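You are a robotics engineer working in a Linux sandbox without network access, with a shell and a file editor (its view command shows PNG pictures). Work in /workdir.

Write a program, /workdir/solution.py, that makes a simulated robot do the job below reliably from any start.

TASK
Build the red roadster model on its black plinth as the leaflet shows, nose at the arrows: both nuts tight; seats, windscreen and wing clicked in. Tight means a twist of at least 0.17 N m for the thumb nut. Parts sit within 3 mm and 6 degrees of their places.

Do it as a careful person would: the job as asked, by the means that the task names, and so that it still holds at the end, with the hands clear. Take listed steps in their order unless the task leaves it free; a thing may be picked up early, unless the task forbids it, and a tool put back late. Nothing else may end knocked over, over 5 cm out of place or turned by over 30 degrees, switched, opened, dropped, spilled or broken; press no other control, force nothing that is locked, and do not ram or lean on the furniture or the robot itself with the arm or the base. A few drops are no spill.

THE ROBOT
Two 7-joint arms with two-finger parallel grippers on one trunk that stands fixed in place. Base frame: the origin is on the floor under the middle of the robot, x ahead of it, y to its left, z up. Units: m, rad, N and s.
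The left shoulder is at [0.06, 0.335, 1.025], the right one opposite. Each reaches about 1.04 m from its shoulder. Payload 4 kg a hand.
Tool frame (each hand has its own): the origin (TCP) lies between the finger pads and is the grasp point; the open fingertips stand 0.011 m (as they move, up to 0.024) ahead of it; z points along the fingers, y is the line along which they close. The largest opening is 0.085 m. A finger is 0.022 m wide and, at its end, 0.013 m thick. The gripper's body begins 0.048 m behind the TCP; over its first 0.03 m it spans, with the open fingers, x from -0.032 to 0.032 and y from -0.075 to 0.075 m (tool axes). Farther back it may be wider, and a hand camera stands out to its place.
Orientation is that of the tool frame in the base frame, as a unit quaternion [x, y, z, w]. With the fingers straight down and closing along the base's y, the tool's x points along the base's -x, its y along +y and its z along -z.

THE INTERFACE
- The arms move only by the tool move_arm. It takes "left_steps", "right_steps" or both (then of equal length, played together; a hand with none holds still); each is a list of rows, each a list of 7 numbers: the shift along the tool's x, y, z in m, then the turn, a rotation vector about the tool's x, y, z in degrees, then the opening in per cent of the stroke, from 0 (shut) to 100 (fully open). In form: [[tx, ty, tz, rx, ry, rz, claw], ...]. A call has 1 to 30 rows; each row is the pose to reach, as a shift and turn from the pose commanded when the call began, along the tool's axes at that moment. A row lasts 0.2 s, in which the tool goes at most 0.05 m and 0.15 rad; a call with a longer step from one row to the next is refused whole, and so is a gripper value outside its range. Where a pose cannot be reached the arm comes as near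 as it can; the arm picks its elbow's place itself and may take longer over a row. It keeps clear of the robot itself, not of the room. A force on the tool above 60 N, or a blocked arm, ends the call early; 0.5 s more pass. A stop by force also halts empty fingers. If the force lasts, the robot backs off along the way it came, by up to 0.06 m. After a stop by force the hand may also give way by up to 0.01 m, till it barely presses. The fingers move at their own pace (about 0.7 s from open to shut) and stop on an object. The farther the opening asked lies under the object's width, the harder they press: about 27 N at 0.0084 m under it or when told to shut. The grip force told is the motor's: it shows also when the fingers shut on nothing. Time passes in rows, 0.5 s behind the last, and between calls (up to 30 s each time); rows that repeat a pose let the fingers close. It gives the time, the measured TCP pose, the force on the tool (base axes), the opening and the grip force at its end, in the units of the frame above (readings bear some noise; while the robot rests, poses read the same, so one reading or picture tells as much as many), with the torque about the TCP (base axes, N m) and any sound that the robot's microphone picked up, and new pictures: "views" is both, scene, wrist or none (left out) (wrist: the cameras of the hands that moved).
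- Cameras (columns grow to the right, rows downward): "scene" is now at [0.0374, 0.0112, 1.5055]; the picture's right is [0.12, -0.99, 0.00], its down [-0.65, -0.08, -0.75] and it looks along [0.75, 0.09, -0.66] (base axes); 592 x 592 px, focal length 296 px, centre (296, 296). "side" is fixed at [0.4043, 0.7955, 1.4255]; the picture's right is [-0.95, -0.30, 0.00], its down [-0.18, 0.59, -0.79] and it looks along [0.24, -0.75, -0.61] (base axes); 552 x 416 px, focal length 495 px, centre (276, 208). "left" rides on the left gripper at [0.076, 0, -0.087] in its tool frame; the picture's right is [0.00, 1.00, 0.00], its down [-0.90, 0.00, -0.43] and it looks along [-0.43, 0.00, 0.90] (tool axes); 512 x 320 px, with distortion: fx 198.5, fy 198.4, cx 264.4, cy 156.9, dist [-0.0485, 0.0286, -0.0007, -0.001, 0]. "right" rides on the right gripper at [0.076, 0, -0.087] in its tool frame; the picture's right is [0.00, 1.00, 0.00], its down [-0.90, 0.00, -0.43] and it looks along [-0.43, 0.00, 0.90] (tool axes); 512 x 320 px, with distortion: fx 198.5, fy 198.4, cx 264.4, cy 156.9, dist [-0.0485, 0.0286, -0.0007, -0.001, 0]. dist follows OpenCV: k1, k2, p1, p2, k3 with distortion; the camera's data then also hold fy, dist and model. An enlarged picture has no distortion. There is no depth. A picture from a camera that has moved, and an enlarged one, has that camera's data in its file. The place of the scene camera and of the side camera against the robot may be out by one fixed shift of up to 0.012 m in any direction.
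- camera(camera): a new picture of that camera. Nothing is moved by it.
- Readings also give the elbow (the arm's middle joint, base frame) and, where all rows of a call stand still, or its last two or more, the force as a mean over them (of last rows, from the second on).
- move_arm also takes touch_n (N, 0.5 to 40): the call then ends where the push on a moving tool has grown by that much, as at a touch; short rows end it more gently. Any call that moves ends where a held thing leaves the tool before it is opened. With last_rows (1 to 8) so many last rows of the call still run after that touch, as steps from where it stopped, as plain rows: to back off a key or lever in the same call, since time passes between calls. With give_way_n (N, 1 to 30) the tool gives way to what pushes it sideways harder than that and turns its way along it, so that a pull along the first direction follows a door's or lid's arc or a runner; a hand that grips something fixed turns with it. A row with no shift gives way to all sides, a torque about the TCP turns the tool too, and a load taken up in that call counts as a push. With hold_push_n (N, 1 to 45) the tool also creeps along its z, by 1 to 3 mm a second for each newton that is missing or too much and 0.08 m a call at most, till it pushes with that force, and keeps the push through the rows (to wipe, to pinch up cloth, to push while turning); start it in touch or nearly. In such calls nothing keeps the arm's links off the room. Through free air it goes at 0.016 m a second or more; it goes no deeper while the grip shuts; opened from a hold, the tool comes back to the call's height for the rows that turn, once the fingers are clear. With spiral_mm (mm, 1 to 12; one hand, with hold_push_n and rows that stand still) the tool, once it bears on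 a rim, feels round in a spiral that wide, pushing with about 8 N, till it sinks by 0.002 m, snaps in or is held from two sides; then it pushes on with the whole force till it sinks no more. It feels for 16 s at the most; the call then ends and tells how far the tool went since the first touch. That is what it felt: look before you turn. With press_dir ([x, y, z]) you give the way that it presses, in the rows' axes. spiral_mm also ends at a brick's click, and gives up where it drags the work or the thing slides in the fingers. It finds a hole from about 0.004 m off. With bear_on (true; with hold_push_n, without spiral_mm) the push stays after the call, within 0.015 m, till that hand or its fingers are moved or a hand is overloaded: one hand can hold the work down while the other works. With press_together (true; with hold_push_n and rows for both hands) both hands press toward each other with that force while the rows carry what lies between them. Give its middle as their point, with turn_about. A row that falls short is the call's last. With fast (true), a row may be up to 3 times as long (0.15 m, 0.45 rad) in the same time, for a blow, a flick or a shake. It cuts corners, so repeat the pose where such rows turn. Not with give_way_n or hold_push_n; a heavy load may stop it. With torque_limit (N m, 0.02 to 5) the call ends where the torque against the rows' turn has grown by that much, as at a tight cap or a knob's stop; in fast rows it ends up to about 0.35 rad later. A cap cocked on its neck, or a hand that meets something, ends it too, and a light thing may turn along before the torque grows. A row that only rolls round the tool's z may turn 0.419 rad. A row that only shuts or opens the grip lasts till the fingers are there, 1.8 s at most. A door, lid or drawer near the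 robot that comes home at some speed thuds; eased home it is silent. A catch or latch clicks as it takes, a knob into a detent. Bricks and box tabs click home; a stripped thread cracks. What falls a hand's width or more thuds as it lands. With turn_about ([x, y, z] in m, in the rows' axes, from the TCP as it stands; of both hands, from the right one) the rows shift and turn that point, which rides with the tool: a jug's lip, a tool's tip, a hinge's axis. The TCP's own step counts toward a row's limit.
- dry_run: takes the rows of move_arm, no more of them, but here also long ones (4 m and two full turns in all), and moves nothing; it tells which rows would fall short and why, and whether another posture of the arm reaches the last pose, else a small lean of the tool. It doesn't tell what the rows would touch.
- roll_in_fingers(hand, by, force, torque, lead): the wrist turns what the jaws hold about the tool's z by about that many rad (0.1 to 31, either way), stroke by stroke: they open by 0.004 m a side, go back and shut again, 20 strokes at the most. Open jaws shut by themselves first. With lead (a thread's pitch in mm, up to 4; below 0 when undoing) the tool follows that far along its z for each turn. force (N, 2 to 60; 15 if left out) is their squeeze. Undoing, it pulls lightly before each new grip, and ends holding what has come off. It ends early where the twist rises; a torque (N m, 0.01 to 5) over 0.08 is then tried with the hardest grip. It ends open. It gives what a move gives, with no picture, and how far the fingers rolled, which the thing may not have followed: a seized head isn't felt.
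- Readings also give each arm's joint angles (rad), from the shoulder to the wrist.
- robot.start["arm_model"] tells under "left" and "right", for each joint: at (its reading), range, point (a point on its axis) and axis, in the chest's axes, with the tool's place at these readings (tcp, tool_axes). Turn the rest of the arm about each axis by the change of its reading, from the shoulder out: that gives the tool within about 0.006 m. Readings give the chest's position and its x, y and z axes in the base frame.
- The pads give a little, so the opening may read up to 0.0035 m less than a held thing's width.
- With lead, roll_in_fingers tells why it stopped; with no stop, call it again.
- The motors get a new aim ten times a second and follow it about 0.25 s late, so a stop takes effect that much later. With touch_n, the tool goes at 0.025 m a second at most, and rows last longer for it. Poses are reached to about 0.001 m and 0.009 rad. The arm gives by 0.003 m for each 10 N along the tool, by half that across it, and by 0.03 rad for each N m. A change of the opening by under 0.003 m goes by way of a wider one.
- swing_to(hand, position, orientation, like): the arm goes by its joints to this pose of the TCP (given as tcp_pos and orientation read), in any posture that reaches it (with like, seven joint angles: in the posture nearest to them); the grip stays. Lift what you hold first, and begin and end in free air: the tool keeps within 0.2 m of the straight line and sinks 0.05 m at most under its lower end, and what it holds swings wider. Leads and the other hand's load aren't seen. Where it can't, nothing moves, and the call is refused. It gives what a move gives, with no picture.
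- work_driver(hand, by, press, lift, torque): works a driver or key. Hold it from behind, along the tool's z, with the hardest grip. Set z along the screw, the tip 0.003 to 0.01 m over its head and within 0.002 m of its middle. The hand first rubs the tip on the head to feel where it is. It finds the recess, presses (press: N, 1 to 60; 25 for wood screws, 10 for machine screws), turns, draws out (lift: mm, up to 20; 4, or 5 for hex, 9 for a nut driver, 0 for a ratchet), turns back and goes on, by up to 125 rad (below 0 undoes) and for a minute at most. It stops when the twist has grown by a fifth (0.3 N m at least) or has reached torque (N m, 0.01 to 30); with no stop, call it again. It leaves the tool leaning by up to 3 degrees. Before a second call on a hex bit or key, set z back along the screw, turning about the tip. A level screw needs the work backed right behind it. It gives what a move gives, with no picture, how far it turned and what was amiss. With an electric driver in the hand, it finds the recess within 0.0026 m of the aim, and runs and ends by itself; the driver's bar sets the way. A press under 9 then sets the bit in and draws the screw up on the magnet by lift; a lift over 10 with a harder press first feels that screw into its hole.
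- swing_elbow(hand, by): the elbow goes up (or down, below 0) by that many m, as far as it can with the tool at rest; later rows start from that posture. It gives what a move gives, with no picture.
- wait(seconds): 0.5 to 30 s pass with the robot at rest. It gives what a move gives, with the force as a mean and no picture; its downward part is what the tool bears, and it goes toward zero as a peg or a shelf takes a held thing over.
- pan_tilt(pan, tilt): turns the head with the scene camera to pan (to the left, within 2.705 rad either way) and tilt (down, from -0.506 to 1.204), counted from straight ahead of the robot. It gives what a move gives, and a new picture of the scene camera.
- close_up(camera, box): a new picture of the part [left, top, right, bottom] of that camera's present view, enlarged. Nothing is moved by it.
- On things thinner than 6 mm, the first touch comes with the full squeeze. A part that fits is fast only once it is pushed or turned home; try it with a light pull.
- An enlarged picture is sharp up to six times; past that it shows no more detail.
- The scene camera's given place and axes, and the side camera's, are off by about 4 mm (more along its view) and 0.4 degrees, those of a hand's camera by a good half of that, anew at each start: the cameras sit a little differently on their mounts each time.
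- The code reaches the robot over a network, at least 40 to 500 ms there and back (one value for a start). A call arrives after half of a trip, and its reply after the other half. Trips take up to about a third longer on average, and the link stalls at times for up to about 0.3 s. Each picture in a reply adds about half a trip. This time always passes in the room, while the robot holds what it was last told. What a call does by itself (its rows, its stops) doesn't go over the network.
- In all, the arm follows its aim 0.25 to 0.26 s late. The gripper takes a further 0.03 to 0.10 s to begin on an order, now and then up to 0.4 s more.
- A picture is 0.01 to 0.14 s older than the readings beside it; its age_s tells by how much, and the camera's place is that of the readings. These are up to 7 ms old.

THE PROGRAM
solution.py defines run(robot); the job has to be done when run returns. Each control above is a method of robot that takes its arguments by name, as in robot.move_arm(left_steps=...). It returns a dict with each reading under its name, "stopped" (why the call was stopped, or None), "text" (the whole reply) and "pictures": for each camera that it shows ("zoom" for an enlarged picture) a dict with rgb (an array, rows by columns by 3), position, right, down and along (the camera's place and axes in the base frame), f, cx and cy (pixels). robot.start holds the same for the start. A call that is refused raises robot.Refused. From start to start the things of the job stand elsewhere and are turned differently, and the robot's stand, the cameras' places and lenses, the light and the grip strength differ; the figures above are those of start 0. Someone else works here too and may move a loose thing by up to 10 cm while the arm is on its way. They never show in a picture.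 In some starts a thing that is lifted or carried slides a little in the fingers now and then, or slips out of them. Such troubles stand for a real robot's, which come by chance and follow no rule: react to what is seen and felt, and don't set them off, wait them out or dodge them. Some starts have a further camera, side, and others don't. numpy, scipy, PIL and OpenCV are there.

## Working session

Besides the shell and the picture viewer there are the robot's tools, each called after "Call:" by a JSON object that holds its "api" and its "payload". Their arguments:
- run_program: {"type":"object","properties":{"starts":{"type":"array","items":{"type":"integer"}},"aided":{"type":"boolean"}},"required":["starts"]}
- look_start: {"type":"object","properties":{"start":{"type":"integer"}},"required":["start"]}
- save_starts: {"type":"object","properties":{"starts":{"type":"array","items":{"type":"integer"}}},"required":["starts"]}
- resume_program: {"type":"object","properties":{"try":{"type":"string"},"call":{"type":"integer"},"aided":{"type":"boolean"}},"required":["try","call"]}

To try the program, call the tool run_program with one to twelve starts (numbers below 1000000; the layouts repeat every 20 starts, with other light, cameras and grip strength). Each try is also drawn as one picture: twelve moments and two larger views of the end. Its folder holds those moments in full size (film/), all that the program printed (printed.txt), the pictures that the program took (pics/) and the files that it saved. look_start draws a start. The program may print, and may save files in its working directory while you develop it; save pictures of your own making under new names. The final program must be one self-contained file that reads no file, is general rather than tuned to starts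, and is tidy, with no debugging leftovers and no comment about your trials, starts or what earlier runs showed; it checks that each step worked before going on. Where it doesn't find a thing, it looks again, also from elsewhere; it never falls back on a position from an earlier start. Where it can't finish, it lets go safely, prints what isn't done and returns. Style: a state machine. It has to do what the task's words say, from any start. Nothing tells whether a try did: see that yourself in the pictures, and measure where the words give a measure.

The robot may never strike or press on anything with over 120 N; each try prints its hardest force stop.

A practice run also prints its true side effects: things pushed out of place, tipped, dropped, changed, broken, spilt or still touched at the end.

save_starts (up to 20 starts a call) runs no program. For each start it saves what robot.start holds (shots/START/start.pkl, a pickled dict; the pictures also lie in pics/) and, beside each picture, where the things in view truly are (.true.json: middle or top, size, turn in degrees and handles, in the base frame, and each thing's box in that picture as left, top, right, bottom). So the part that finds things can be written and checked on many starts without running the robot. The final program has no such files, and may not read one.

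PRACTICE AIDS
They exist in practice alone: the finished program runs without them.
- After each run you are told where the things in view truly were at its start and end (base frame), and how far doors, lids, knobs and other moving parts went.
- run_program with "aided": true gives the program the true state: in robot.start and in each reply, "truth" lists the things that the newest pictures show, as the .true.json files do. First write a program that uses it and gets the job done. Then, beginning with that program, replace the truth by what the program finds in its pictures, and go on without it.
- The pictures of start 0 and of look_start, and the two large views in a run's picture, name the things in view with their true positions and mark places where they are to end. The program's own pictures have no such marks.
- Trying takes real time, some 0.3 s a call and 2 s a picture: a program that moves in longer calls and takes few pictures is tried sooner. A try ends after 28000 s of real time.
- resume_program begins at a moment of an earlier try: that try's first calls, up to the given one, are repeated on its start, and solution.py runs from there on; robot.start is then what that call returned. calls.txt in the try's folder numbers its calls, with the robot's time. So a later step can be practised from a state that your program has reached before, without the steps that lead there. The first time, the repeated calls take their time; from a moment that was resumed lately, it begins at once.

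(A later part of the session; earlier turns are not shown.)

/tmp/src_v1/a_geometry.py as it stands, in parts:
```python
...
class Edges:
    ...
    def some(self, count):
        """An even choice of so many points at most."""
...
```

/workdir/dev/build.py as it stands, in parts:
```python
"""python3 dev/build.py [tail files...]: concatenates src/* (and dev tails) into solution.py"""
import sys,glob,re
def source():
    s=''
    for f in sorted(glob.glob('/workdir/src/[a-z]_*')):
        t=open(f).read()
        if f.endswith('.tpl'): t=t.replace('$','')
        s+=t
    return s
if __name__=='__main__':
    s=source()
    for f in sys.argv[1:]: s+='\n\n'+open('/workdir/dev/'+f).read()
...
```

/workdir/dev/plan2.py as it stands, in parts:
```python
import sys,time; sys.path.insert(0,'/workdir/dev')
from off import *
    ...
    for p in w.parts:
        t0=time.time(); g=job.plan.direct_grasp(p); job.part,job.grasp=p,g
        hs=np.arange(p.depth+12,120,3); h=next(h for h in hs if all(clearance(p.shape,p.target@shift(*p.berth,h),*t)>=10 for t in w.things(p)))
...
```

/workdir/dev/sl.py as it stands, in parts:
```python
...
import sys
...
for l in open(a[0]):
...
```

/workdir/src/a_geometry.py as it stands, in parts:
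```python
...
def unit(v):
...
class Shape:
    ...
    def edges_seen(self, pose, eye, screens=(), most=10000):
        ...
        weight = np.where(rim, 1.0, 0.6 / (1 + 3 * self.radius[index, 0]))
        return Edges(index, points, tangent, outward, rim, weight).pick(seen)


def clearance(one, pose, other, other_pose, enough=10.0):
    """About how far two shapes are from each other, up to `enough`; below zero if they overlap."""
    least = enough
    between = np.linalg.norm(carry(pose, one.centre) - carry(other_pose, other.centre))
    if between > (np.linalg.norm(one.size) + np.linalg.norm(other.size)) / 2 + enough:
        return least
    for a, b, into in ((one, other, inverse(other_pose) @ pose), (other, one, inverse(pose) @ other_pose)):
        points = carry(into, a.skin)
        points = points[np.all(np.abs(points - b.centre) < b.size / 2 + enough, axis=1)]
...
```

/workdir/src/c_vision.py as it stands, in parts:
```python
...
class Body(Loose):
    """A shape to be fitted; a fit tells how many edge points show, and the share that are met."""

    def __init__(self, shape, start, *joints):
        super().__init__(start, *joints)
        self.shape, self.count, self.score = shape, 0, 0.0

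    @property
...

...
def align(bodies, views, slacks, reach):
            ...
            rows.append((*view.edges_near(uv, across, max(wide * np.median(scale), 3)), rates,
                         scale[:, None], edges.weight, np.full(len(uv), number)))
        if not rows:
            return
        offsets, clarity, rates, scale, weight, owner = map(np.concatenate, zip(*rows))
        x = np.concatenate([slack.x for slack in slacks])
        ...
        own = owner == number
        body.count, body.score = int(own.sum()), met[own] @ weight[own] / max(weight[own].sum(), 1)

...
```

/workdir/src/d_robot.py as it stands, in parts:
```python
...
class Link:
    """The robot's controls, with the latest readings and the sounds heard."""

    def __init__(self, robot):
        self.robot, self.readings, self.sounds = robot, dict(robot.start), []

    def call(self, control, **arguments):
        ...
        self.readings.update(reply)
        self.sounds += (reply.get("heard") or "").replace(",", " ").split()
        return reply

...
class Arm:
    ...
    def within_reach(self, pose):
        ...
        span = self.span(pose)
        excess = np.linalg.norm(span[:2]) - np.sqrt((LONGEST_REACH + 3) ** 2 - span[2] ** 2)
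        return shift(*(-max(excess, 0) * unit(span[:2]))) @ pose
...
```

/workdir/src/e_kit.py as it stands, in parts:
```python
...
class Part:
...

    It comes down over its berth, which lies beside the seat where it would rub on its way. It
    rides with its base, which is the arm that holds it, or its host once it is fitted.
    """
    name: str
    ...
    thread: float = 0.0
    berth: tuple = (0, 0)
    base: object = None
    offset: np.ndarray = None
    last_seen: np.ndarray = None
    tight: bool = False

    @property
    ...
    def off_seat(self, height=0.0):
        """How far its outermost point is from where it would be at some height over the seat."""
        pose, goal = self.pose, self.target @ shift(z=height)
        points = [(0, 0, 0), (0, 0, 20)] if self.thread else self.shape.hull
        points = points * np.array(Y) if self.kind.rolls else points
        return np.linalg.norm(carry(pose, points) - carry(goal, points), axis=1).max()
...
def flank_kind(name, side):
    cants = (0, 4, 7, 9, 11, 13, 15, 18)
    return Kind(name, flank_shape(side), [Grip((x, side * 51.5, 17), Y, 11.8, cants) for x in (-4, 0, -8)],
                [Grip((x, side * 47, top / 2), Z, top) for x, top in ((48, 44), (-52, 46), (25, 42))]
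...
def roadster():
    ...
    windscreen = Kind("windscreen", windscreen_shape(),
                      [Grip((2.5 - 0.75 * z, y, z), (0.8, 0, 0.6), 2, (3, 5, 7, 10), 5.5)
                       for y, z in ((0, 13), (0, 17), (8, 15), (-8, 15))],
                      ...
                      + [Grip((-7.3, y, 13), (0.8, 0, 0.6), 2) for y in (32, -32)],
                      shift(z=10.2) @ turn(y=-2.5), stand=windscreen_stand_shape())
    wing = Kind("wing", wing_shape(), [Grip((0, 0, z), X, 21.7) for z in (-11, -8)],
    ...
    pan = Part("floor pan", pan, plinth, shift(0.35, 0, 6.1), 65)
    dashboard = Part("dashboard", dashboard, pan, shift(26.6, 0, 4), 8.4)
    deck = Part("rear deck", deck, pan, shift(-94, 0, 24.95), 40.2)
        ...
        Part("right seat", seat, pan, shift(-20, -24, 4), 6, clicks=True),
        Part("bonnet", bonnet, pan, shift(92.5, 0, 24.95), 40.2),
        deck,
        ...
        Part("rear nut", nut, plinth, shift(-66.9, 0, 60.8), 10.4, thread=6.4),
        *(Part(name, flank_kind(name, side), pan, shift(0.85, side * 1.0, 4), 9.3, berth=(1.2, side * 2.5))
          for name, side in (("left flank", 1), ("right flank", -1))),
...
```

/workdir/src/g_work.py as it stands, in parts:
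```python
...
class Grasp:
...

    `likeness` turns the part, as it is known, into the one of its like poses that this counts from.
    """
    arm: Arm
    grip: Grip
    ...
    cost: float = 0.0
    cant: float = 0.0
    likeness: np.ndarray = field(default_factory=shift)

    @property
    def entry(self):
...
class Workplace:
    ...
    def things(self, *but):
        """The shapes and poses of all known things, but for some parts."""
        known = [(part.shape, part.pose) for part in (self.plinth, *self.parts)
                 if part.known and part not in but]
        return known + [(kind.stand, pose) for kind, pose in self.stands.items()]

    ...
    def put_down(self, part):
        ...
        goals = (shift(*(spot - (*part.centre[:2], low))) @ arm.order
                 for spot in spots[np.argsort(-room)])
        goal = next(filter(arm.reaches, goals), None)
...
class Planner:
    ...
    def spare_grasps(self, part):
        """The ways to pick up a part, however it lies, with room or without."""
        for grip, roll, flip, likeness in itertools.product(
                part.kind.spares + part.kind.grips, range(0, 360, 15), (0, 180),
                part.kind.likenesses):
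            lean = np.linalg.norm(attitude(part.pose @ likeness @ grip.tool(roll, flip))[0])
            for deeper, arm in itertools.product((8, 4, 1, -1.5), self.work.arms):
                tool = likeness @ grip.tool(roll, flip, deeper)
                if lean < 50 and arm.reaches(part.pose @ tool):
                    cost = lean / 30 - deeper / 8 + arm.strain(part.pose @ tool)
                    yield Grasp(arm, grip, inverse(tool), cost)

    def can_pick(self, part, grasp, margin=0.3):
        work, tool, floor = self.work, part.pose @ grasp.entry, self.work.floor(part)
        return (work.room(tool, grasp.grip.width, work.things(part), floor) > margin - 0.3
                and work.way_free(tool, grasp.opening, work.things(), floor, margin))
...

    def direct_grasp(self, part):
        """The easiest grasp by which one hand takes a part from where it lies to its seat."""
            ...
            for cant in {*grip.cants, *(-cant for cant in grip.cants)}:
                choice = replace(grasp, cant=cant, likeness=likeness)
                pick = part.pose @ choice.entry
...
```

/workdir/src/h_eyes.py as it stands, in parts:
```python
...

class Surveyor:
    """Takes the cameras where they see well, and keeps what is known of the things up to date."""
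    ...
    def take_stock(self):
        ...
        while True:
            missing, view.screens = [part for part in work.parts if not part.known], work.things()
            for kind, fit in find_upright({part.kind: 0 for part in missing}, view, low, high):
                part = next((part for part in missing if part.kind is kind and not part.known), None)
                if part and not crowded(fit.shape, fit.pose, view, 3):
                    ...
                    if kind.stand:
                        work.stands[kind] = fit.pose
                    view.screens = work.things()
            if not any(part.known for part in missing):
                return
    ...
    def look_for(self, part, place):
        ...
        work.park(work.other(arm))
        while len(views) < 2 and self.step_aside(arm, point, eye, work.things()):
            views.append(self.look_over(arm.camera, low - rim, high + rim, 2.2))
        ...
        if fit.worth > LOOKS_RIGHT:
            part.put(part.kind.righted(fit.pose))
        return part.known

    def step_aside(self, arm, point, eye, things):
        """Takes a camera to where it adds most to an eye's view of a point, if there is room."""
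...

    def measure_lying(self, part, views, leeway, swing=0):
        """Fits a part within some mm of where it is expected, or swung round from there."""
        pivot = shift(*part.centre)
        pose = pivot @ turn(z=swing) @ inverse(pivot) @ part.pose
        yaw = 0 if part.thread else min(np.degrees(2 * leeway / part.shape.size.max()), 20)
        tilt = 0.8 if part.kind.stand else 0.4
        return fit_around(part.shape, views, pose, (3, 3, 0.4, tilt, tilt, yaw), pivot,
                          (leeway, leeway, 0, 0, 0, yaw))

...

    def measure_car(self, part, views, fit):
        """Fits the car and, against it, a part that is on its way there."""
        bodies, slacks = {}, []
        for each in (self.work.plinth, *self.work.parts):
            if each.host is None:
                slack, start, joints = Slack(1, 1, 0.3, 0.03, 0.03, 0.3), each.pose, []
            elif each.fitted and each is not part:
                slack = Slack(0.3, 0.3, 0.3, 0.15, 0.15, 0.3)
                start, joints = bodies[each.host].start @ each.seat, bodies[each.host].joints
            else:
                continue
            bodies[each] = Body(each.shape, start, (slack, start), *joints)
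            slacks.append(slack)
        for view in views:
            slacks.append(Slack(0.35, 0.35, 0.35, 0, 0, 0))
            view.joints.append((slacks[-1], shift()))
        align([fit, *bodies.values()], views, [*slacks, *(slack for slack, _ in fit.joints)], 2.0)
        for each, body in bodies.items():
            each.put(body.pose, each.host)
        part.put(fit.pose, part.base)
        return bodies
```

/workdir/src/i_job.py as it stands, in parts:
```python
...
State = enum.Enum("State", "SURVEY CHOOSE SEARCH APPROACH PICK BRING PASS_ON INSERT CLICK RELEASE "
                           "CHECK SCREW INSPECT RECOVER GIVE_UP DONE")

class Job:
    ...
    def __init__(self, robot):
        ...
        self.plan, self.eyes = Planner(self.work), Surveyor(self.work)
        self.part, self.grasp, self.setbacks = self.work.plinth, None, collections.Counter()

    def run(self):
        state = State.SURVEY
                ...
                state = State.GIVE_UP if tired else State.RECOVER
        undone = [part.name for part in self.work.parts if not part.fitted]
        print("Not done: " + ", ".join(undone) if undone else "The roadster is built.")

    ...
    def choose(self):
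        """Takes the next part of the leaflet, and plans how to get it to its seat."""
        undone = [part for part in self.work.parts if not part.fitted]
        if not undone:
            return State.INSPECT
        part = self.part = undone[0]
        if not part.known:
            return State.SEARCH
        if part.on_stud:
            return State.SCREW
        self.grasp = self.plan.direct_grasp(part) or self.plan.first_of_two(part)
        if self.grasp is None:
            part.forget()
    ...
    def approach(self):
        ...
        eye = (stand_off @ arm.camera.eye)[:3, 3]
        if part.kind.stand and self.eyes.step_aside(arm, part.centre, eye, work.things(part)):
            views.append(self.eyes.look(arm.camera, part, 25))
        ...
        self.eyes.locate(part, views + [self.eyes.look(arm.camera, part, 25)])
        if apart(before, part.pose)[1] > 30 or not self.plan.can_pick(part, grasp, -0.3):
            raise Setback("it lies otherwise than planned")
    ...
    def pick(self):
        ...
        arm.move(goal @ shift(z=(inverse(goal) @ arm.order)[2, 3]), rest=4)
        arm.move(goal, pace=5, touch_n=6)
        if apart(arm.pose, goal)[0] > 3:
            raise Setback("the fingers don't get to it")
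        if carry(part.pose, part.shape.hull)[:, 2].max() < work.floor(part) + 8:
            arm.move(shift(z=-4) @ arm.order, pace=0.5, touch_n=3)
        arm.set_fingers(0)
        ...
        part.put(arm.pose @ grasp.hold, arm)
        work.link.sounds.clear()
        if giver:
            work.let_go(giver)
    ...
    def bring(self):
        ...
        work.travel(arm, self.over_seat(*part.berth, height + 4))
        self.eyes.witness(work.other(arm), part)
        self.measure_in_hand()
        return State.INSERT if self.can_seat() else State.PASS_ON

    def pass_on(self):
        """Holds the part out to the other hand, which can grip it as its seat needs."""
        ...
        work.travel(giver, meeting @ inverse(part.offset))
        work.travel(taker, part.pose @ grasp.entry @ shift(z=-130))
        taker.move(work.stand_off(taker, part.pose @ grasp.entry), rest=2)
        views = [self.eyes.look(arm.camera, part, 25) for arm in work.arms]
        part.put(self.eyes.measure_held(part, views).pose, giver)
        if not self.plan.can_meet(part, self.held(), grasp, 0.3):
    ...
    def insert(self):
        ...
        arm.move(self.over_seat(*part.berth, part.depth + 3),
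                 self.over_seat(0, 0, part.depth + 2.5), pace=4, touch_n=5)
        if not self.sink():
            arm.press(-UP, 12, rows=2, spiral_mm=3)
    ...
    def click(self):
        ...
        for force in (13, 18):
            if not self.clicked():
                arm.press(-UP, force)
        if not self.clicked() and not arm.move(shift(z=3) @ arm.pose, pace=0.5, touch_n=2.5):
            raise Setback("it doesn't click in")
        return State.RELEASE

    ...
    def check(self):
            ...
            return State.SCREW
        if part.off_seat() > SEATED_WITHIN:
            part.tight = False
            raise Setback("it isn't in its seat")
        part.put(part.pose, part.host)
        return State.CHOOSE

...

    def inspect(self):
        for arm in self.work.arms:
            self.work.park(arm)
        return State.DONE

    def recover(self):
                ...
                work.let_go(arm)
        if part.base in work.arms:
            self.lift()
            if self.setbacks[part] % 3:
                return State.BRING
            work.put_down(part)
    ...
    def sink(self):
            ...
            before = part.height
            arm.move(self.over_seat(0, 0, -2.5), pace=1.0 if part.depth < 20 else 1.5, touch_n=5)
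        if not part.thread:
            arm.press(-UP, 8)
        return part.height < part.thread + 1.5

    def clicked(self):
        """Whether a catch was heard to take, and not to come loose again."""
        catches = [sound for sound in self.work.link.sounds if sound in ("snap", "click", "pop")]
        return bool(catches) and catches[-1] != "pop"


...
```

```bash
cd /workdir/runs; for s in 100 101 102 103 104 105 106 107; do echo $s $(stat -c %y 016_start$s/f001*pkl | cut -c12-19) $(stat -c %y 016_start$s/log.txt | cut -c12-19) snaps $(grep -c 'heard: snap' 016_start$s/log.txt); done; python3 ../dev/sl.py 016_start106/log.txt 'floor pan' 'front wheel' -a | cut -c1-150 | sed -n '3,10p;22,34p'; python3 - <<'E'
import re,collections
T=collections.Counter(); N=collections.Counter(); prev=None
for l in open('016_start104/log.txt'):
    m=re.match(r' > (\w+) #(\d+) \d+s (\d+)s real',l)
    if m:
        if prev: T[prev[0]]+=int(m[3])-prev[2]; N[prev[0]]+=int(m[2])-prev[1]
        prev=(m[1],int(m[2]),int(m[3]))
print(dict(T),dict(N))
E
cat ../src/f_search.py
```

```text
100 14:02:45 15:45:03 snaps 6
101 14:03:32 15:26:58 snaps 4
102 14:02:41 15:10:49 snaps 4
103 14:02:44 15:11:10 snaps 2
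104 14:03:32 15:05:40 snaps 4
105 14:03:33 15:19:58 snaps 3
106 14:03:32 15:13:45 snaps 4
107 14:02:42 15:12:56 snaps 3
> approach #53 0s 380s real
.#54 l [741.7 96.5 831. ] F [0.8 -1. 0.5] M [0.02, -0.01, -0.02] open 85.1
f003_floor_pan_approach floor pan 0.73/762 moved [1.18 0.2 -0.47 0.16 0.32 0.06]
f004_floor_pan_approach floor pan 0.53/739 moved [1.17 1.97 -0.72 -0.48 0.26 0.07]
> pick #58 0s 415s real
.#59 l [743.5 96.6 830. ] F [0.9 -0.2 0.3] M [0.01, 0.02, 0.0] open 54.3
#60 l touch_n=6 [746.2 89.3 776.5] F [-1.1 -0.2 -0.5] M [0.04, -0.01, -0.01] open 54.3
floor pan: the fingers don't get to it
.#79 l [622.5 94.3 846.7] F [1.5 0.7 0. ] M [-0.01, 0.02, 0.0] open 85.3
f006_floor_pan_search floor pan 0.06/1791 moved [-3.29 3.65 5.29 0.61 -0.19 -0.2 ]
f007_floor_pan_search floor pan 0.77/2324 moved [745.06 40.47 747.14 0.03 0.12 89. ]
== floor pan -> APPROACH 568s real
grasp left cost 1.39 (49, 0, 7) play 10.0 cant 0 lean [-10. 0. 0.] [-10. 0. 0.]
> approach #88 0s 568s real
.#89 l [748.6 103.9 830.7] F [0.8 -0.7 -0.9] M [0.02, -0.06, 0.03] open 85.3
f008_floor_pan_approach floor pan 0.74/764 moved [0.29 0.02 0.02 0.21 0.11 0.03]
f009_floor_pan_approach floor pan 0.51/770 moved [0.3 1.83 -0.32 -0.61 0.26 0.02]
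> pick #93 0s 616s real
.#94 l [747.7 102.6 830.9] F [-1. 0.2 0.2] M [0.01, -0.03, -0.01] open 54.5
#95 l touch_n=6 [746.7 93.5 778.3] F [0.4 0.3 0.6] M [-0.01, 0.02, -0.01] open 54.5
.#96 l [746.8 93.4 778.6] F [-0.1 0.1 1.4] M [0.17, 0.13, 0.0] open 44.0
{'survey': 377, 'approach': 298, 'pick': 235, 'bring': 430, 'insert': 709, 'release': 556, 'check': 170, 'click': 0, 'screw': 963, 'recover': 4} {'survey': 56, 'approach': 79, 'pick': 68, 'bring': 124, 'insert': 90, 'release': 132, 'check': 62, 'click': 0, 'screw': 18, 'recover': 0}


# ---------------------------------------------------------------------------------------------
# Finding things
# ---------------------------------------------------------------------------------------------

# Each colour, lit and shaded, against the board's wood: logs of lightness, red/green, blue/green.
TINTS = np.array([(WOOD, 0.05, 0, 0), (WOOD, -0.3, 0.02, -0.03), (GREY, 0.05, -0.13, 0.26),
                  (GREY, -0.25, -0.08, 0.2), (DARK, -0.75, -0.13, 0.27), (DARK, -1.2, 0, 0.1),
                  (RED, -0.75, 1.25, 0.2), (RED, -1, 0.7, 0), (RED, -0.3, 0.5, 0.25),
                  (ORANGE, -0.3, 0.28, -0.24), (ORANGE, -0.9, 0.3, -0.3),
                  (BROWN, -0.2, 0.11, -0.07), (BROWN, -0.9, 0.18, -0.08)])
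PITCH = 3.0


def colours(view, bare):
    """The colour of each pixel, judged against bare spots of the board, or else the grey table."""
    logs = np.log(cv2.GaussianBlur(view.rgb.astype(np.float32), (0, 0), 1.0) + 6)
    tints = logs @ np.float32([[0.1, 1, 0], [0.1, -1, -1], [0.1, 0, 1]])
    uv = view.project(bare)
    samples = (TINTS[:, 1:] * (0.3, 1, 1)).astype(np.float32)
    if view.shows(uv).sum() > 10:
        tints -= np.median(sample(tints, uv[view.shows(uv)]), axis=0)
    else:
        tints -= np.median(tints, axis=(0, 1)) - samples[TINTS[:, 0] == GREY][0]
    misses = [((tints - tint) ** 2).sum(axis=2) for tint in samples]
    return TINTS[:, 0].astype(np.uint8)[np.argmin(misses, axis=0)]


def grown(mask, pixels):
    disc = cv2.getStructuringElement(cv2.MORPH_ELLIPSE, (2 * int(abs(pixels) + 0.5) + 1,) * 2)
    return (cv2.dilate if pixels > 0 else cv2.erode)(mask.astype(np.uint8), disc) > 0


def blots(mask):
    """The outlines of the patches of a mask, largest first."""
    found = cv2.findContours(mask.astype(np.uint8), cv2.RETR_EXTERNAL, cv2.CHAIN_APPROX_SIMPLE)[0]
    return [contour[:, 0] for contour in sorted(found, key=cv2.contourArea, reverse=True)]


def dark_slabs(view, length, width):
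    """The poses of all level dark rectangles in a view, if they have a given size."""
    light, eye = view.rgb.mean(axis=2), view.pose[:3, 3]
    for share in (0.5, 0.4, 0.62, 0.3, 0.75):
        thin = 0.012 * view.f
        for blot in blots(grown(grown(light < share * np.median(light), -thin), thin))[:8]:
            rim = view.on_level(blot, eye[2] - 1000)[:, :2].astype(np.float32)
            middle, sides, angle = cv2.minAreaRect(rim)
            scale = length / max(*sides, 1)
            if (0.4 < scale < 1.3 and 0.9 < scale * min(sides) / width < 1.2
                    and cv2.contourArea(rim) > 0.8 * np.prod(sides)):
                top = eye + scale * np.r_[middle - eye[:2], -1000]
                yield shift(*top) @ turn(z=angle + 90 * (sides[1] > sides[0]))


def unexplained(view, shape, scale):
    """Where a view has the colours of a shape, and no known thing accounts for them."""
    expected = np.full(view.colours.shape, WOOD, np.uint8)
    solids = [(carry(pose, solid.points), solid.colour)
              for thing, pose in view.screens for solid in thing.solids]
    for points, colour in sorted(solids, key=lambda solid: solid[0][:, 2].max()):
        rim = cv2.convexHull(view.project(points).clip(-9999, 9999).astype(np.int32))
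        cv2.fillConvexPoly(expected, rim, colour)
    own = {solid.colour for solid in shape.solids} - {CHROME} or {GREY, DARK}
    return np.any([(view.colours == colour) & ~grown(np.isin(expected, (colour, CHROME)), 4 * scale)
                   for colour in own], axis=0)


def attitudes(shape, downs, turns=1):
    """The turns that bring one of a shape's directions down, with any heading."""
    count = int(np.ceil(np.pi * shape.size.max() / (1.3 * PITCH) / turns))
    tilts = [turn(*bend(down + (1e-4, 0, 0), -UP)) for down in np.array(downs, float)]
    return [turn(z=360 * k / count / turns) @ tilt for tilt in tilts for k in range(count)]


def stable_sides(shape):
    """The directions that point down when a shape lies freely on a level."""
    planes = ConvexHull(shape.hull).equations
    normals, heights = planes[:, :3], -planes @ np.r_[shape.core.mean(axis=0), 1]
    lowest = np.where(normals @ normals.T > 0.85, heights, np.inf).argmin(axis=1)
    return normals[lowest == np.arange(len(normals))]


def all_sides(count=300):
    z = np.linspace(-1, 1, count)
    around = np.arange(count) * np.pi * (3 - np.sqrt(5))
    return np.c_[np.sqrt(1 - z * z) * np.cos(around), np.sqrt(1 - z * z) * np.sin(around), z]


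def crowded(shape, pose, view, error):
    """Whether a shape would take up the room of a thing known in a view."""
    return any(overlap(shape, pose, *thing, error) for thing in view.screens)


def scan(shape, views, turns, low, high, count):
    """The likeliest poses of a shape whose middle and underside lie between two corners.

    Space is carved by the shape's colours in all views. The poses whose core keeps to what is
    left are then rated by their edges.
    """
    rim = np.linalg.norm(shape.size) * np.array([0.5, 0.5, 0]) + 3 * PITCH
    axes = [np.arange(a, b, PITCH) for a, b in zip(low - rim, high + rim + (0, 0, 2 * rim[0]))]
    axes[2] = axes[2][:45]
    space = np.stack(np.meshgrid(*axes, indexing="ij", copy=False), axis=-1, dtype=np.float32)
    hint = np.zeros(space.shape[:3], np.float32)
    for view in views:
        scale = view.f / np.linalg.norm(view.pose[:3, 3] - (low + high) / 2)
        chart = grown(unexplained(view, shape, scale), 2 * scale) + 0.5
        chart = np.minimum(chart * grown(view.colours != WOOD, 2 * scale), 1).astype(np.float32)
        hint += (sample(chart - 0.5, view.project(space))[..., 0] + 0.5) / len(views)
    inside = np.all((space[..., :2] >= low[:2]) & (space[..., :2] <= high[:2]), axis=-1)
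    spots = np.flatnonzero(inside & maximum_filter(hint > 0.7, 5))
    space, strides = space.reshape(-1, 3), np.array(hint.strides) // hint.itemsize
    anchor, groups = shape.core[np.linalg.norm(shape.core - shape.centre, axis=1).argmin()], []
    for pose in turns:
        pose = pose @ shift(*-anchor)
        under = carry(pose, shape.hull)[:, 2].min()
        heights = space[spots, 2] + under
        left = spots[(heights >= low[2] - PITCH / 2) & (heights < high[2] + PITCH / 2)]
        total = np.zeros(len(left), np.float32)
        for k, offset in enumerate(np.rint(carry(pose, shape.core) / PITCH).astype(int) @ strides):
            total = total + hint.take(left + offset, mode="clip")
            keep = total >= 0.8 * k - 0.6
            left, total = left[keep], total[keep]
            if not len(left):
                break
        places = space[left].astype(float)
        places[:, 2] = np.clip(places[:, 2] + under, low[2], high[2]) - under
        patches = (places[:, :2] // 100) @ (1, 100)
        for own in (patches == patch for patch in np.unique(patches)):
            groups.append((total[own] / len(shape.core), pose, places[own]))
    found, ratings = [], []
    for shares, pose, places in sorted(groups, key=lambda group: -group[0].max())[:900]:
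        poses = np.tile(pose, (len(places), 1, 1))
        poses[:, :3, 3] += places
        middle, rating = poses[shares.argmax()], np.zeros(len(poses))
        for view in views:
            edges = view.edges(shape, middle, 150)
            if len(edges.index) >= 10:
                rating += view.rate(edges, middle, poses, PITCH) / (edges.weight.sum() + 5)
        best = np.argsort(-rating * shares)[:10]
        found.append(poses[best])
        ratings.append((rating * shares)[best])
    best = distinct(np.vstack(found), np.concatenate(ratings), shape, 5 * count, 8) if found else []
    return itertools.islice((pose for pose in best if not crowded(shape, pose, views[0], 6)), count)


def board_outline(view, plinth):
    """The corners of the board, which is the wood that shows round the plinth."""
    level = plinth.pose @ inverse(plinth.kind.rest)
    ring = carry(level, (plinth.shape.skin * (1.08, 1.2, 0))[plinth.shape.skin[:, 2] < 0])
    wood = grown(grown(colours(view, ring) == WOOD, -3), 3)
    patches = cv2.connectedComponents(wood.astype(np.uint8))[1]
    touched = np.bincount(patches[view.cells(np.eye(4)[None], ring)].ravel()) > len(ring) / 20
    rim = view.on_level(np.vstack(blots(wood & np.isin(patches, np.flatnonzero(touched)))), level[2, 3])
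    corners = cv2.boxPoints(cv2.minAreaRect(rim[:, :2].astype(np.float32)))
    return np.c_[corners, np.full(4, level[2, 3])]


def find_upright(kinds, view, low, high):
    """Fits of some kinds of parts as they may stand on the board, the most telling first."""
    fits = []
    for kind in kinds:
        shape = kind.laid_out
        for pose in scan(shape, [view], attitudes(shape, [-UP], kind.turns), low, high, 6):
            fit = fit_near(shape, [view], pose, (4, 4, 0.1, 0.05, 0.05, 4), pose, 3.5)
            if fit.worth > 0.5:
                fits.append((kind, fit))
    return sorted(fits, key=lambda found: -(found[1].score - 0.45) * found[1].count)


def find_anyhow(kind, views, low, high):
    """The best fit of a kind of part that may stand, lie on a side or lean on something."""
    shape, best = kind.shape, Body(kind.shape, np.eye(4))
    for downs in ([-UP], stable_sides(shape), all_sides()):
        for pose in scan(shape, views, attitudes(shape, downs), low, high, 10):
            for reach in (5.0, 2.0):
                fit = fit_near(shape, views, pose, (4, 4, 4, 6, 6, 6), pose @ shift(*shape.centre), reach)
                pose = fit.pose
            if (fit.worth > 1.03 * best.worth and carry(pose, shape.hull)[:, 2].min() > low[2] - 3
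                    and not crowded(shape, pose, views[0], 3)):
                best = fit
        if best.worth > 0.7:
            break
    return best
```

```bash
cd /workdir; cp -r src dev/src_v3; cat > /tmp/p.py <<'E'
import sys; sys.path.insert(0,'/workdir/dev')
from sub import sub
sub('src/a_geometry.py',('''        return Edges(index, points, tangent, outward, rim, weight).pick(seen)
''','''        return Edges(index, points, tangent, outward, rim, weight).pick(seen)

    def information(self, pose, eye, screens):
        """How firmly the edges that an eye sees hold the shape's pose, as a 6 x 6 matrix."""
        edges = self.edges_seen(pose, eye, screens)
        sights = edges.points - carry(inverse(pose), eye)
        across = unit(np.cross(edges.tangent, sights))
        rates = np.c_[across, np.cross(edges.points - self.centre, across) / self.size.max()]
        nearness = 300 / np.maximum(np.linalg.norm(sights, axis=1), 250)
        return (rates.T * edges.weight * nearness ** 2) @ rates
'''))
sub('src/c_vision.py',('''    """A shape to be fitted; a fit tells how many edge points show, and the share that are met."""

    def __init__(self, shape, start, *joints):
        super().__init__(start, *joints)
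        self.shape, self.count, self.score = shape, 0, 0.0
''','''    """A shape to be fitted; a fit tells which edge points show, and the share that are met."""

    def __init__(self, shape, start, *joints):
        super().__init__(start, *joints)
        self.shape, self.seen, self.score = shape, [], 0.0

    @property
    def count(self):
        return len(self.seen)
'''),
("scale[:, None], edges.weight, np.full(len(uv), number)))","scale[:, None], edges.weight, edges.points, np.full(len(uv), number)))"),
("offsets, clarity, rates, scale, weight, owner = map","offsets, clarity, rates, scale, weight, seen, owner = map"),
("body.count, body.score = int(own.sum()), met[own]","body.seen, body.score = seen[own], met[own]"))
sub('src/d_robot.py',('''    """The robot's controls, with the latest readings and the sounds heard."""
''','''    """The robot's controls and latest readings, and how many catches hold by what was heard."""
'''),("self.robot, self.readings, self.sounds = robot, dict(robot.start), []","self.robot, self.readings, self.catches = robot, dict(robot.start), 0"),
('''        self.sounds += (reply.get("heard") or "").replace(",", " ").split()
''','''        heard = reply.get("heard") or ""
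        self.catches += heard.count("snap") + heard.count("click") - heard.count("pop")
'''),("(LONGEST_REACH + 3) ** 2","(LONGEST_REACH + 1) ** 2"))
sub('src/e_kit.py',('''    It comes down over its berth, which lies beside the seat where it would rub on its way. It
    rides with its base, which is the arm that holds it, or its host once it is fitted.
''','''    It comes down over its berth, which lies beside the seat where it would rub on its way, and
    goes in with its bias. It rides with its base, which is the arm that holds it, or its host
    once it is fitted. `seen` are the points of it that showed when it was last measured.
'''),('''    berth: tuple = (0, 0)
''','''    berth: tuple = (0, 0)
    bias: tuple = (0, 0)
'''),('''    last_seen: np.ndarray = None
''','''    seen: np.ndarray = None
    last_seen: np.ndarray = None
'''),('''        """How far its outermost point is from where it would be at some height over the seat."""''','''        """How far what is seen of it is from where it would be at some height over the seat."""'''),
('''        points = [(0, 0, 0), (0, 0, 20)] if self.thread else self.shape.hull
''','''        points = self.shape.hull if self.seen is None or not len(self.seen) else self.seen
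        points = [(0, 0, 0), (0, 0, 15)] if self.thread else points
'''),
('''    return Kind(name, flank_shape(side), [Grip((x, side * 51.5, 17), Y, 11.8, cants) for x in (-4, 0, -8)],''','''    closing = tuple(unit((0, 1, side * 0.065)))
    return Kind(name, flank_shape(side),
                [Grip((x, side * 51.5, 17), closing, 12.3, cants) for x in (-4, 0, -8)],'''),
("2, (3, 5, 7, 10), 5.5)","2, (0, 4, 7, 10), 5.5)"),("shift(z=10.2) @ turn(y=-2.5)","shift(z=10.4) @ turn(y=-5.2)"),
("shift(26.6, 0, 4), 8.4)","shift(26.6, 0, 4), 8.4, berth=(-1.5, 0))"),
("shift(92.5, 0, 24.95), 40.2)","shift(92.5, 0, 24.95), 40.2, berth=(0.8, 0), bias=(0.8, 0))"),
("9.3, berth=(1.2, side * 2.5))","9.3,\n               berth=(1.6, side * 2.5), bias=(0.3, side * 0.5))"))
sub('src/g_work.py',('''    `likeness` turns the part, as it is known, into the one of its like poses that this counts from.
''','''    `likeness` turns the part, as it is known, into the one of its like poses that this counts
    from. `margin` is the room left round the hand, and a shallow grasp must feel for the floor.
'''),('''    cant: float = 0.0
''','''    cant: float = 0.0
    margin: float = 0.3
    shallow: bool = False
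'''),
('''but for some parts."""''','''but for some parts or kinds' stands."""'''),
("for kind, pose in self.stands.items()]","for kind, pose in self.stands.items() if kind not in but]"),
('''                 for spot in spots[np.argsort(-room)])''','''                 for spot in spots[np.argsort(abs(spots[:, 1] - arm.shoulder[1]) / 12 - room)])'''),
('''            for deeper, arm in itertools.product((8, 4, 1, -1.5), self.work.arms):
                tool = likeness @ grip.tool(roll, flip, deeper)
                if lean < 50 and arm.reaches(part.pose @ tool):
                    cost = lean / 30 - deeper / 8 + arm.strain(part.pose @ tool)
                    yield Grasp(arm, grip, inverse(tool), cost)

    def can_pick(self, part, grasp, margin=0.3):
        work, tool, floor = self.work, part.pose @ grasp.entry, self.work.floor(part)
''','''            for deeper, arm in itertools.product((8, 4, 1, -1.5) * (lean < 50), self.work.arms):
                tool = likeness @ grip.tool(roll, flip, deeper)
                gap = self.work.room(part.pose @ tool, grip.width, [], floor)
                if (deeper > 3 or gap < 3.5) and arm.reaches(part.pose @ tool):
                    cost = lean / 30 - deeper / 8 + arm.strain(part.pose @ tool)
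                    yield Grasp(arm, grip, inverse(tool), cost, shallow=deeper < 3)

    def can_pick(self, part, grasp, allowance=0.0):
        work, tool, floor = self.work, part.pose @ grasp.entry, self.work.floor(part)
        margin = grasp.margin - allowance
'''),
('''however it lies, with room or without."""
''','''however it lies, with room or without."""
        floor = self.work.floor(part)
'''),
("* (lean < 50), self","* int(lean < 50), self"),
('''    def direct_grasp(self, part):''','''    def best_grasp(self, part):
        """One hand is best; two are better than one that must brush past something."""
        return (self.direct_grasp(part, 0.3) or self.direct_grasp(part, -0.7)
                or self.first_of_two(part) or self.direct_grasp(part, -2.0))

    def direct_grasp(self, part, margin):'''),
("choice = replace(grasp, cant=cant, likeness=likeness)","choice = replace(grasp, cant=cant, likeness=likeness, margin=margin)"))

s=open('src/h_eyes.py').read()
a=s.index('    def step_aside('); b=s.index('    def measure_lying(')
s=s[:a]+'''    def step_aside(self, arm, point, eye):
        """Takes a camera to where it sees a point well apart from another eye, if there is room."""
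        def gain(place):
            spread = 0 if eye is None else np.linalg.norm(bend(place - point, eye - point))
            hidden = any(shape.hides(carry(inverse(at), [point]), carry(inverse(at), place))
                         for shape, at in self.work.things())
            return min(spread / 45, 1) - hidden - np.linalg.norm(bend(place - point, UP)) / 200

        return self.take_best(arm, overhead_vantages(arm, point), gain)

    def witness(self, arm, part, pose, eye, *vantages):
        """Takes a camera to where it adds most to what another eye tells of a part at a pose."""
        screens = self.work.things(part) + self.work.other(arm).hand()
        point = carry(pose, part.shape.centre)
        known = part.shape.information(pose, eye, screens[:-1]) + 0.2 * np.eye(6)

        def gain(place):
            return np.linalg.slogdet(known + part.shape.information(pose, place, screens))[1] / 2

        return self.take_best(arm, [tool for some in vantages for tool in some(arm, point)], gain)

    def take_best(self, arm, tools, gain):
        """Goes to that pose, of those clear of everything, where the camera's place gains most."""
        work, choices = self.work, []
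        points = np.vstack([fingers_shape(FULLY_OPEN).hull, palm_shape().skin])
        for tool in filter(arm.reaches, tools):
            hand = carry(tool, points)
            gaps = (shape.gap(carry(inverse(at), hand)).min() for shape, at in work.other(arm).hand())
            if hand[:, 2].min() > work.board + 75 and all(gap > 65 for gap in gaps):
                choices.append((arm.strain(tool) / 2 - gain((tool @ arm.camera.eye)[:3, 3]), tool))
        for _, tool in sorted(choices, key=lambda choice: choice[0]):
            if work.room(tool, FULLY_OPEN, work.things()) > 5:
                work.travel(arm, tool)
                return True
        return False

'''+s[b:]
a=s.index('    def measure_car(')
s=s[:a]+'''    def measure_car(self, part, views, fit):
        """Fits the car and, against it, a part that is on its way there."""
        plinth = self.work.plinth
        bodies = self.fit_car(views, part, fit)
        if mean_score(bodies.values()) < 0.4:
            shifted = fit_around(plinth.shape, views, plinth.pose, (3, 3, 0.3, 0, 0, 1),
                                 plinth.pose, (25, 25, 0, 0, 0, 4))
            if shifted.worth > LOOKS_RIGHT:
                plinth.put(shifted.pose)
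            bodies = self.fit_car(views, part, fit)
        if mean_score(bodies.values()) < 0.3:
            raise Setback("the car isn't where it was")
        for each, body in bodies.items():
            each.put(body.pose, each.host)
        part.put(fit.pose, part.base)
        part.seen = fit.seen
        return bodies

    def fit_car(self, views, part=None, *fits):
        """Fits the plinth and all that is on it but for some part, along with some other fits."""
        bodies, slacks = {}, [slack for fit in fits for slack, _ in fit.joints]
        for each in (self.work.plinth, *self.work.parts):
            if each.host is None:
                slack, start, joints = Slack(1, 1, 0.3, 0.03, 0.03, 0.3), each.pose, []
            elif each.fitted and each is not part and each.host in bodies:
                slack = Slack(0.3, 0.3, 0.3, 0.15, 0.15, 0.3)
                start, joints = bodies[each.host].start @ each.seat, bodies[each.host].joints
            else:
                continue
            bodies[each] = Body(each.shape, start, (slack, start), *joints)
            slacks.append(slack)
        for view in views:
            slacks.append(Slack(0.35, 0.35, 0.35, 0, 0, 0))
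            view.joints.append((slacks[-1], shift()))
        align([*fits, *bodies.values()], views, slacks, 2.0)
        return bodies

    def look_round_car(self):
        """Looks at the whole car with each hand in turn, and names the parts that aren't there."""
        work, views, eye = self.work, [], None
        corners = carry(work.plinth.pose @ shift(z=25), work.plinth.shape.around((0, 0, 30)))
        for arm in work.arms:
            work.park(work.other(arm))
            if self.step_aside(arm, work.plinth.centre + 100 * UP, eye):
                views.append(self.view(arm.camera, corners, 2.2))
                eye = arm.camera.pose[:3, 3]
        return [part for part, body in self.fit_car(views).items()
                if part.host and body.count > 100 and body.score < 0.2]
'''
open('src/h_eyes.py','w').write(s)
sub('src/h_eyes.py',('''class Surveyor:''','''def overhead_vantages(arm, point):
    """Poses from which an arm's camera looks steeply down on a point."""
    for twist, tilt in itertools.product(range(-120, 121, 20), range(-40, 41, 10)):
        yaw = heading(point - arm.shoulder) + twist
        yield arm.vantage(point, yaw, tilt, 250, yaw)


def side_vantages(arm, point):
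    """Poses from which an arm's camera looks across at a point, from that arm's side."""
    for swing, tilt, distance in itertools.product(range(-60, 61, 15), (62, 48), (310, 345, 380)):
        bearing = arm.side * 90 + swing
        tools = [arm.vantage(point, bearing, tilt, distance, bearing + way * skew, -way * 0.65)
                 for way in (1, -1) for skew in (90, 60)]
        yield from sorted(filter(arm.reaches, tools), key=arm.strain)[:1]


def mean_score(bodies):
    return sum(body.score * body.count for body in bodies) / (sum(body.count for body in bodies) + 1)


class Surveyor:'''),
("self.step_aside(arm, point, eye, work.things())","self.step_aside(arm, point, eye)"),
('''            missing, view.screens = [part for part in work.parts if not part.known], work.things()
            for kind, fit in find_upright({part.kind: 0 for part in missing}, view, low, high):
''','''            missing = [part for part in work.parts if not part.known]
            kinds = dict.fromkeys(part.kind for part in missing)
            view.screens = work.things(*kinds)
            for kind, fit in find_upright(kinds, view, low, high):
'''),('''                        work.stands[kind] = fit.pose
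                    view.screens = work.things()
''','''                        work.stands.setdefault(kind, fit.pose)
                    view.screens.append((fit.shape, fit.pose))
'''),
('''            part.put(part.kind.righted(fit.pose))
''','''            part.put(part.kind.righted(fit.pose))
            part.seen = fit.seen
'''),
('''        pivot = shift(*part.centre)
        pose = pivot @ turn(z=swing)''','''        pivot = shift(*part.centre) @ turn(z=heading(part.pose[:3, 0]))
        pose = pivot @ turn(z=swing)'''),
('''        tilt = 0.8 if part.kind.stand else 0.4
        return fit_around(part.shape, views, pose, (3, 3, 0.4, tilt, tilt, yaw), pivot,
                          (leeway, leeway, 0, 0, 0, yaw))''','''        lean = 6 if part.kind.stand else 0
        return fit_around(part.shape, views, pose, (3, 3, 0.4, 0.4, 0.4 + lean / 2, yaw), pivot,
                          (leeway, leeway, 0, 0, lean, yaw))'''))

sub('src/i_job.py',('''"CHECK SCREW INSPECT RECOVER GIVE_UP DONE")''','''"CHECK SCREW REFASTEN INSPECT RECOVER GIVE_UP DONE")'''),
('''self.work.plinth, None, collections.Counter()
''','''self.work.plinth, None, collections.Counter()
        self.doubts = []
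'''),
('''if not part.fitted]
        print("Not''','''if not part.fitted] + self.doubts
        print("Not'''),
('''        undone = [part for part in self.work.parts if not part.fitted]
        if not undone:
''','''        undone = [part for part in self.work.parts if not part.fitted]
        if self.work.link.catches < len(self.fastened()):
            return State.REFASTEN
        if not undone:
'''),
('''        if part.on_stud:
            return State.SCREW
        self.grasp = self.plan.direct_grasp(part) or self.plan.first_of_two(part)
''','''        if self.at_home():
            part.put(part.pose, part.host)
            return State.CHOOSE
        if part.on_stud:
            return State.SCREW
        self.grasp = self.plan.best_grasp(part)
'''),
('''self.eyes.step_aside(arm, part.centre, eye, work.things(part)):''','''self.eyes.witness(arm, part, part.pose, eye, overhead_vantages):'''),
("self.plan.can_pick(part, grasp, -0.3)","self.plan.can_pick(part, grasp, 0.9)"),
('''        arm.move(goal, pace=5, touch_n=6)
        if apart(arm.pose, goal)[0] > 3:
''','''        if not arm.move(goal, pace=5, touch_n=6) and apart(arm.pose, goal)[0] > 1.5:
            arm.move(goal, rest=2, touch_n=6)
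        if apart(arm.pose, goal)[0] > 3:
'''),
("        if carry(part.pose, part.shape.hull)[:, 2].max() < work.floor(part) + 8:\n","        if grasp.shallow:\n"),
("        work.link.sounds.clear()\n",""),
('''        self.eyes.witness(work.other(arm), part)
''','''        self.eyes.witness(work.other(arm), part, part.pose, arm.camera.pose[:3, 3], side_vantages)
'''),
('''        work.travel(taker, part.pose @ grasp.entry @ shift(z=-130))
        taker.move(work.stand_off(taker, part.pose @ grasp.entry), rest=2)
        views = [self.eyes.look(arm.camera, part, 25) for arm in work.arms]
''','''        self.eyes.witness(taker, part, part.pose, giver.camera.pose[:3, 3], side_vantages)
        views = [self.eyes.look(arm.camera, part, 25) for arm in work.arms]
        work.park(taker)
        work.travel(taker, part.pose @ grasp.entry @ shift(z=-130))
        taker.move(work.stand_off(taker, part.pose @ grasp.entry), rest=2)
        views.append(self.eyes.look(taker.camera, part, 25))
'''),
('''                 self.over_seat(0, 0, part.depth + 2.5), pace=4, touch_n=5)
''','''                 self.over_seat(*part.bias, part.depth + 2.5), pace=4, touch_n=5)
'''),
('''        if not self.clicked() and not arm.move(shift(z=3) @ arm.pose, pace=0.5, touch_n=2.5):
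            raise Setback("it doesn't click in")
''','''        if not self.clicked():
            if self.part.height > 1.5 or not arm.move(shift(z=3) @ arm.pose, pace=0.5, touch_n=2.5):
                raise Setback("it doesn't click in")
            self.work.link.catches = len(self.fastened()) + 1
'''),
('''        self.measure_in_hand()
        if part.off_seat(part.thread) > SEATED_WITHIN:
            raise Setback("it hasn't gone into its seat")
''','''        if not part.clicks:
            self.measure_in_hand()
            if part.off_seat(part.thread) > SEATED_WITHIN:
                raise Setback("it hasn't gone into its seat")
'''),
('''        if part.off_seat() > SEATED_WITHIN:
            part.tight = False
            raise Setback("it isn't in its seat")
        part.put(part.pose, part.host)
        return''','''        if not self.at_home():
            part.tight = False
            raise Setback("it isn't in its seat")
        return'''),
('''    def inspect(self):
        for arm in self.work.arms:
            self.work.park(arm)
        return State.DONE
''','''    def refasten(self):
        """Presses with the fingertips on each part that has a catch, until the loose one clicks."""
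        work, fastened = self.work, self.fastened()
        for part in reversed(fastened):
            if work.link.catches < len(fastened):
                grasp = cheapest(self.plan.fitting_grasps(part))[0]
                arm, goal = grasp.arm, part.pose @ grasp.entry
                work.park(work.other(arm))
                arm.aim = 0.0
                work.travel(arm, goal @ shift(z=-42))
                arm.move(goal, pace=2, touch_n=7)
                work.let_go(arm)
        if work.link.catches < len(fastened):
            work.link.catches = len(fastened)
            self.doubts.append("a catch that was heard to come loose")
        return State.CHOOSE

    def inspect(self):
        """Looks whether all is still on the car, and takes the hands away."""
        for part in self.eyes.look_round_car():
            self.part = part
            part.forget()
            raise Setback("it is no longer on the car")
        for arm in self.work.arms:
            self.work.park(arm)
        return State.DONE
'''),
('''        if part.base in work.arms:
            self.lift()
            if self.setbacks[part] % 3:
''','''        if part.base in work.arms and part.clicks and self.clicked():
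            return State.RELEASE
        if part.base in work.arms:
            self.lift()
            if self.setbacks[part] % 4:
'''),
('''            arm.move(self.over_seat(0, 0, -2.5), pace=1.0 if part.depth < 20 else 1.5, touch_n=5)
        if not part.thread:
''','''            arm.move(self.over_seat(*part.bias, -2.5), pace=1 if part.depth < 20 else 1.5, touch_n=5)
        if part.height > part.depth + 2:
            raise Setback("it lands on something above its seat")
        if not part.thread and not self.clicked():
'''),
('''    def clicked(self):
        """Whether a catch was heard to take, and not to come loose again."""
        catches = [sound for sound in self.work.link.sounds if sound in ("snap", "click", "pop")]
        return bool(catches) and catches[-1] != "pop"
''','''    def fastened(self):
        return [part for part in self.work.parts if part.clicks and part.fitted]

    def clicked(self):
        """Whether one more catch holds than those of the parts already fitted."""
        return self.work.link.catches > len(self.fastened())

    def at_home(self):
        """Whether the part in hand or in mind is in its seat, and fast there if it should be."""
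        part = self.part
        if part.clicks:
            return self.clicked() and part.off_seat() < 2 * SEATED_WITHIN
        return part.off_seat() < SEATED_WITHIN and (part.tight or not part.thread)
'''))
E
python3 /tmp/p.py && python3 dev/build.py log.py tail.py; sed -i 's/direct_grasp(p)/best_grasp(p)/' dev/plan2.py; python3 dev/plan2.py
```

```text
2416 lines
floor pan left 1.33 (49, 0, 7) 10.0 0 [-10.   0.   0.] stand-off 55 hover 77 0.2s
front wheel set left 0.39 (0, 54.4, 5) 10.0 0 [ 0. -0.  0.] stand-off 55 hover 24 0.3s
rear wheel set left 0.36 (0, 54.4, 5) 10.0 0 [ 0. -0.  0.] stand-off 55 hover 27 0.3s
dashboard right 0.98 (0, -25, 28) 10.0 0 [ -0. -10.   0.] stand-off 55 hover 32.4 0.4s
centre console right 0.33 (-3, 0, 8) 10.0 0 [ 0. -0.  0.] stand-off 55 hover 55 0.5s
left seat right 0.29 (-10, 0, 25) 10.0 0 [ 0. -0.  0.] stand-off 55 hover 36 0.4s
right seat right 0.36 (-10, 0, 25) 10.0 0 [ 0. -0.  0.] stand-off 55 hover 36 0.3s
bonnet left 0.30 (-10, 0, 4) 10.0 0 [ 0. -0.  0.] stand-off 55 hover 52.2 0.4s
rear deck left 0.33 (8, 0, 5) 10.0 0 [ 0. -0.  0.] stand-off 55 hover 52.2 0.3s
front nut right 0.84 (0, 0, 2) 10.0 0 [ 0. -0.  0.] stand-off 55 hover 22.4 0.3s
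rear nut right 0.03 (0, 0, 2) 10.0 0 [ 0. -0.  0.] stand-off 55 hover 22.4 0.3s
left flank left 4.19 (-4, 51.5, 17) 10.0 15 [ -0. -11.   0.] stand-off 55 hover 63.3 0.9s
right flank right 3.88 (-4, -51.5, 17) 10.0 -13 [  5. -17.   0.] stand-off 55 hover 63.3 1.1s
windscreen right 2.18 (-7.25, 0, 13) 5.5 -10 [32. -0.  0.] stand-off 55 hover 22 1.5s
wing right 0.12 (0, 0, -11) 10.0 0 [ 0. -0.  0.] stand-off 55 hover 27 0.5s
roll hoop left 0.27 (0, 23.5, -14) 10.0 0 [-0. -5.  0.] stand-off 55 hover 30 0.4s
```

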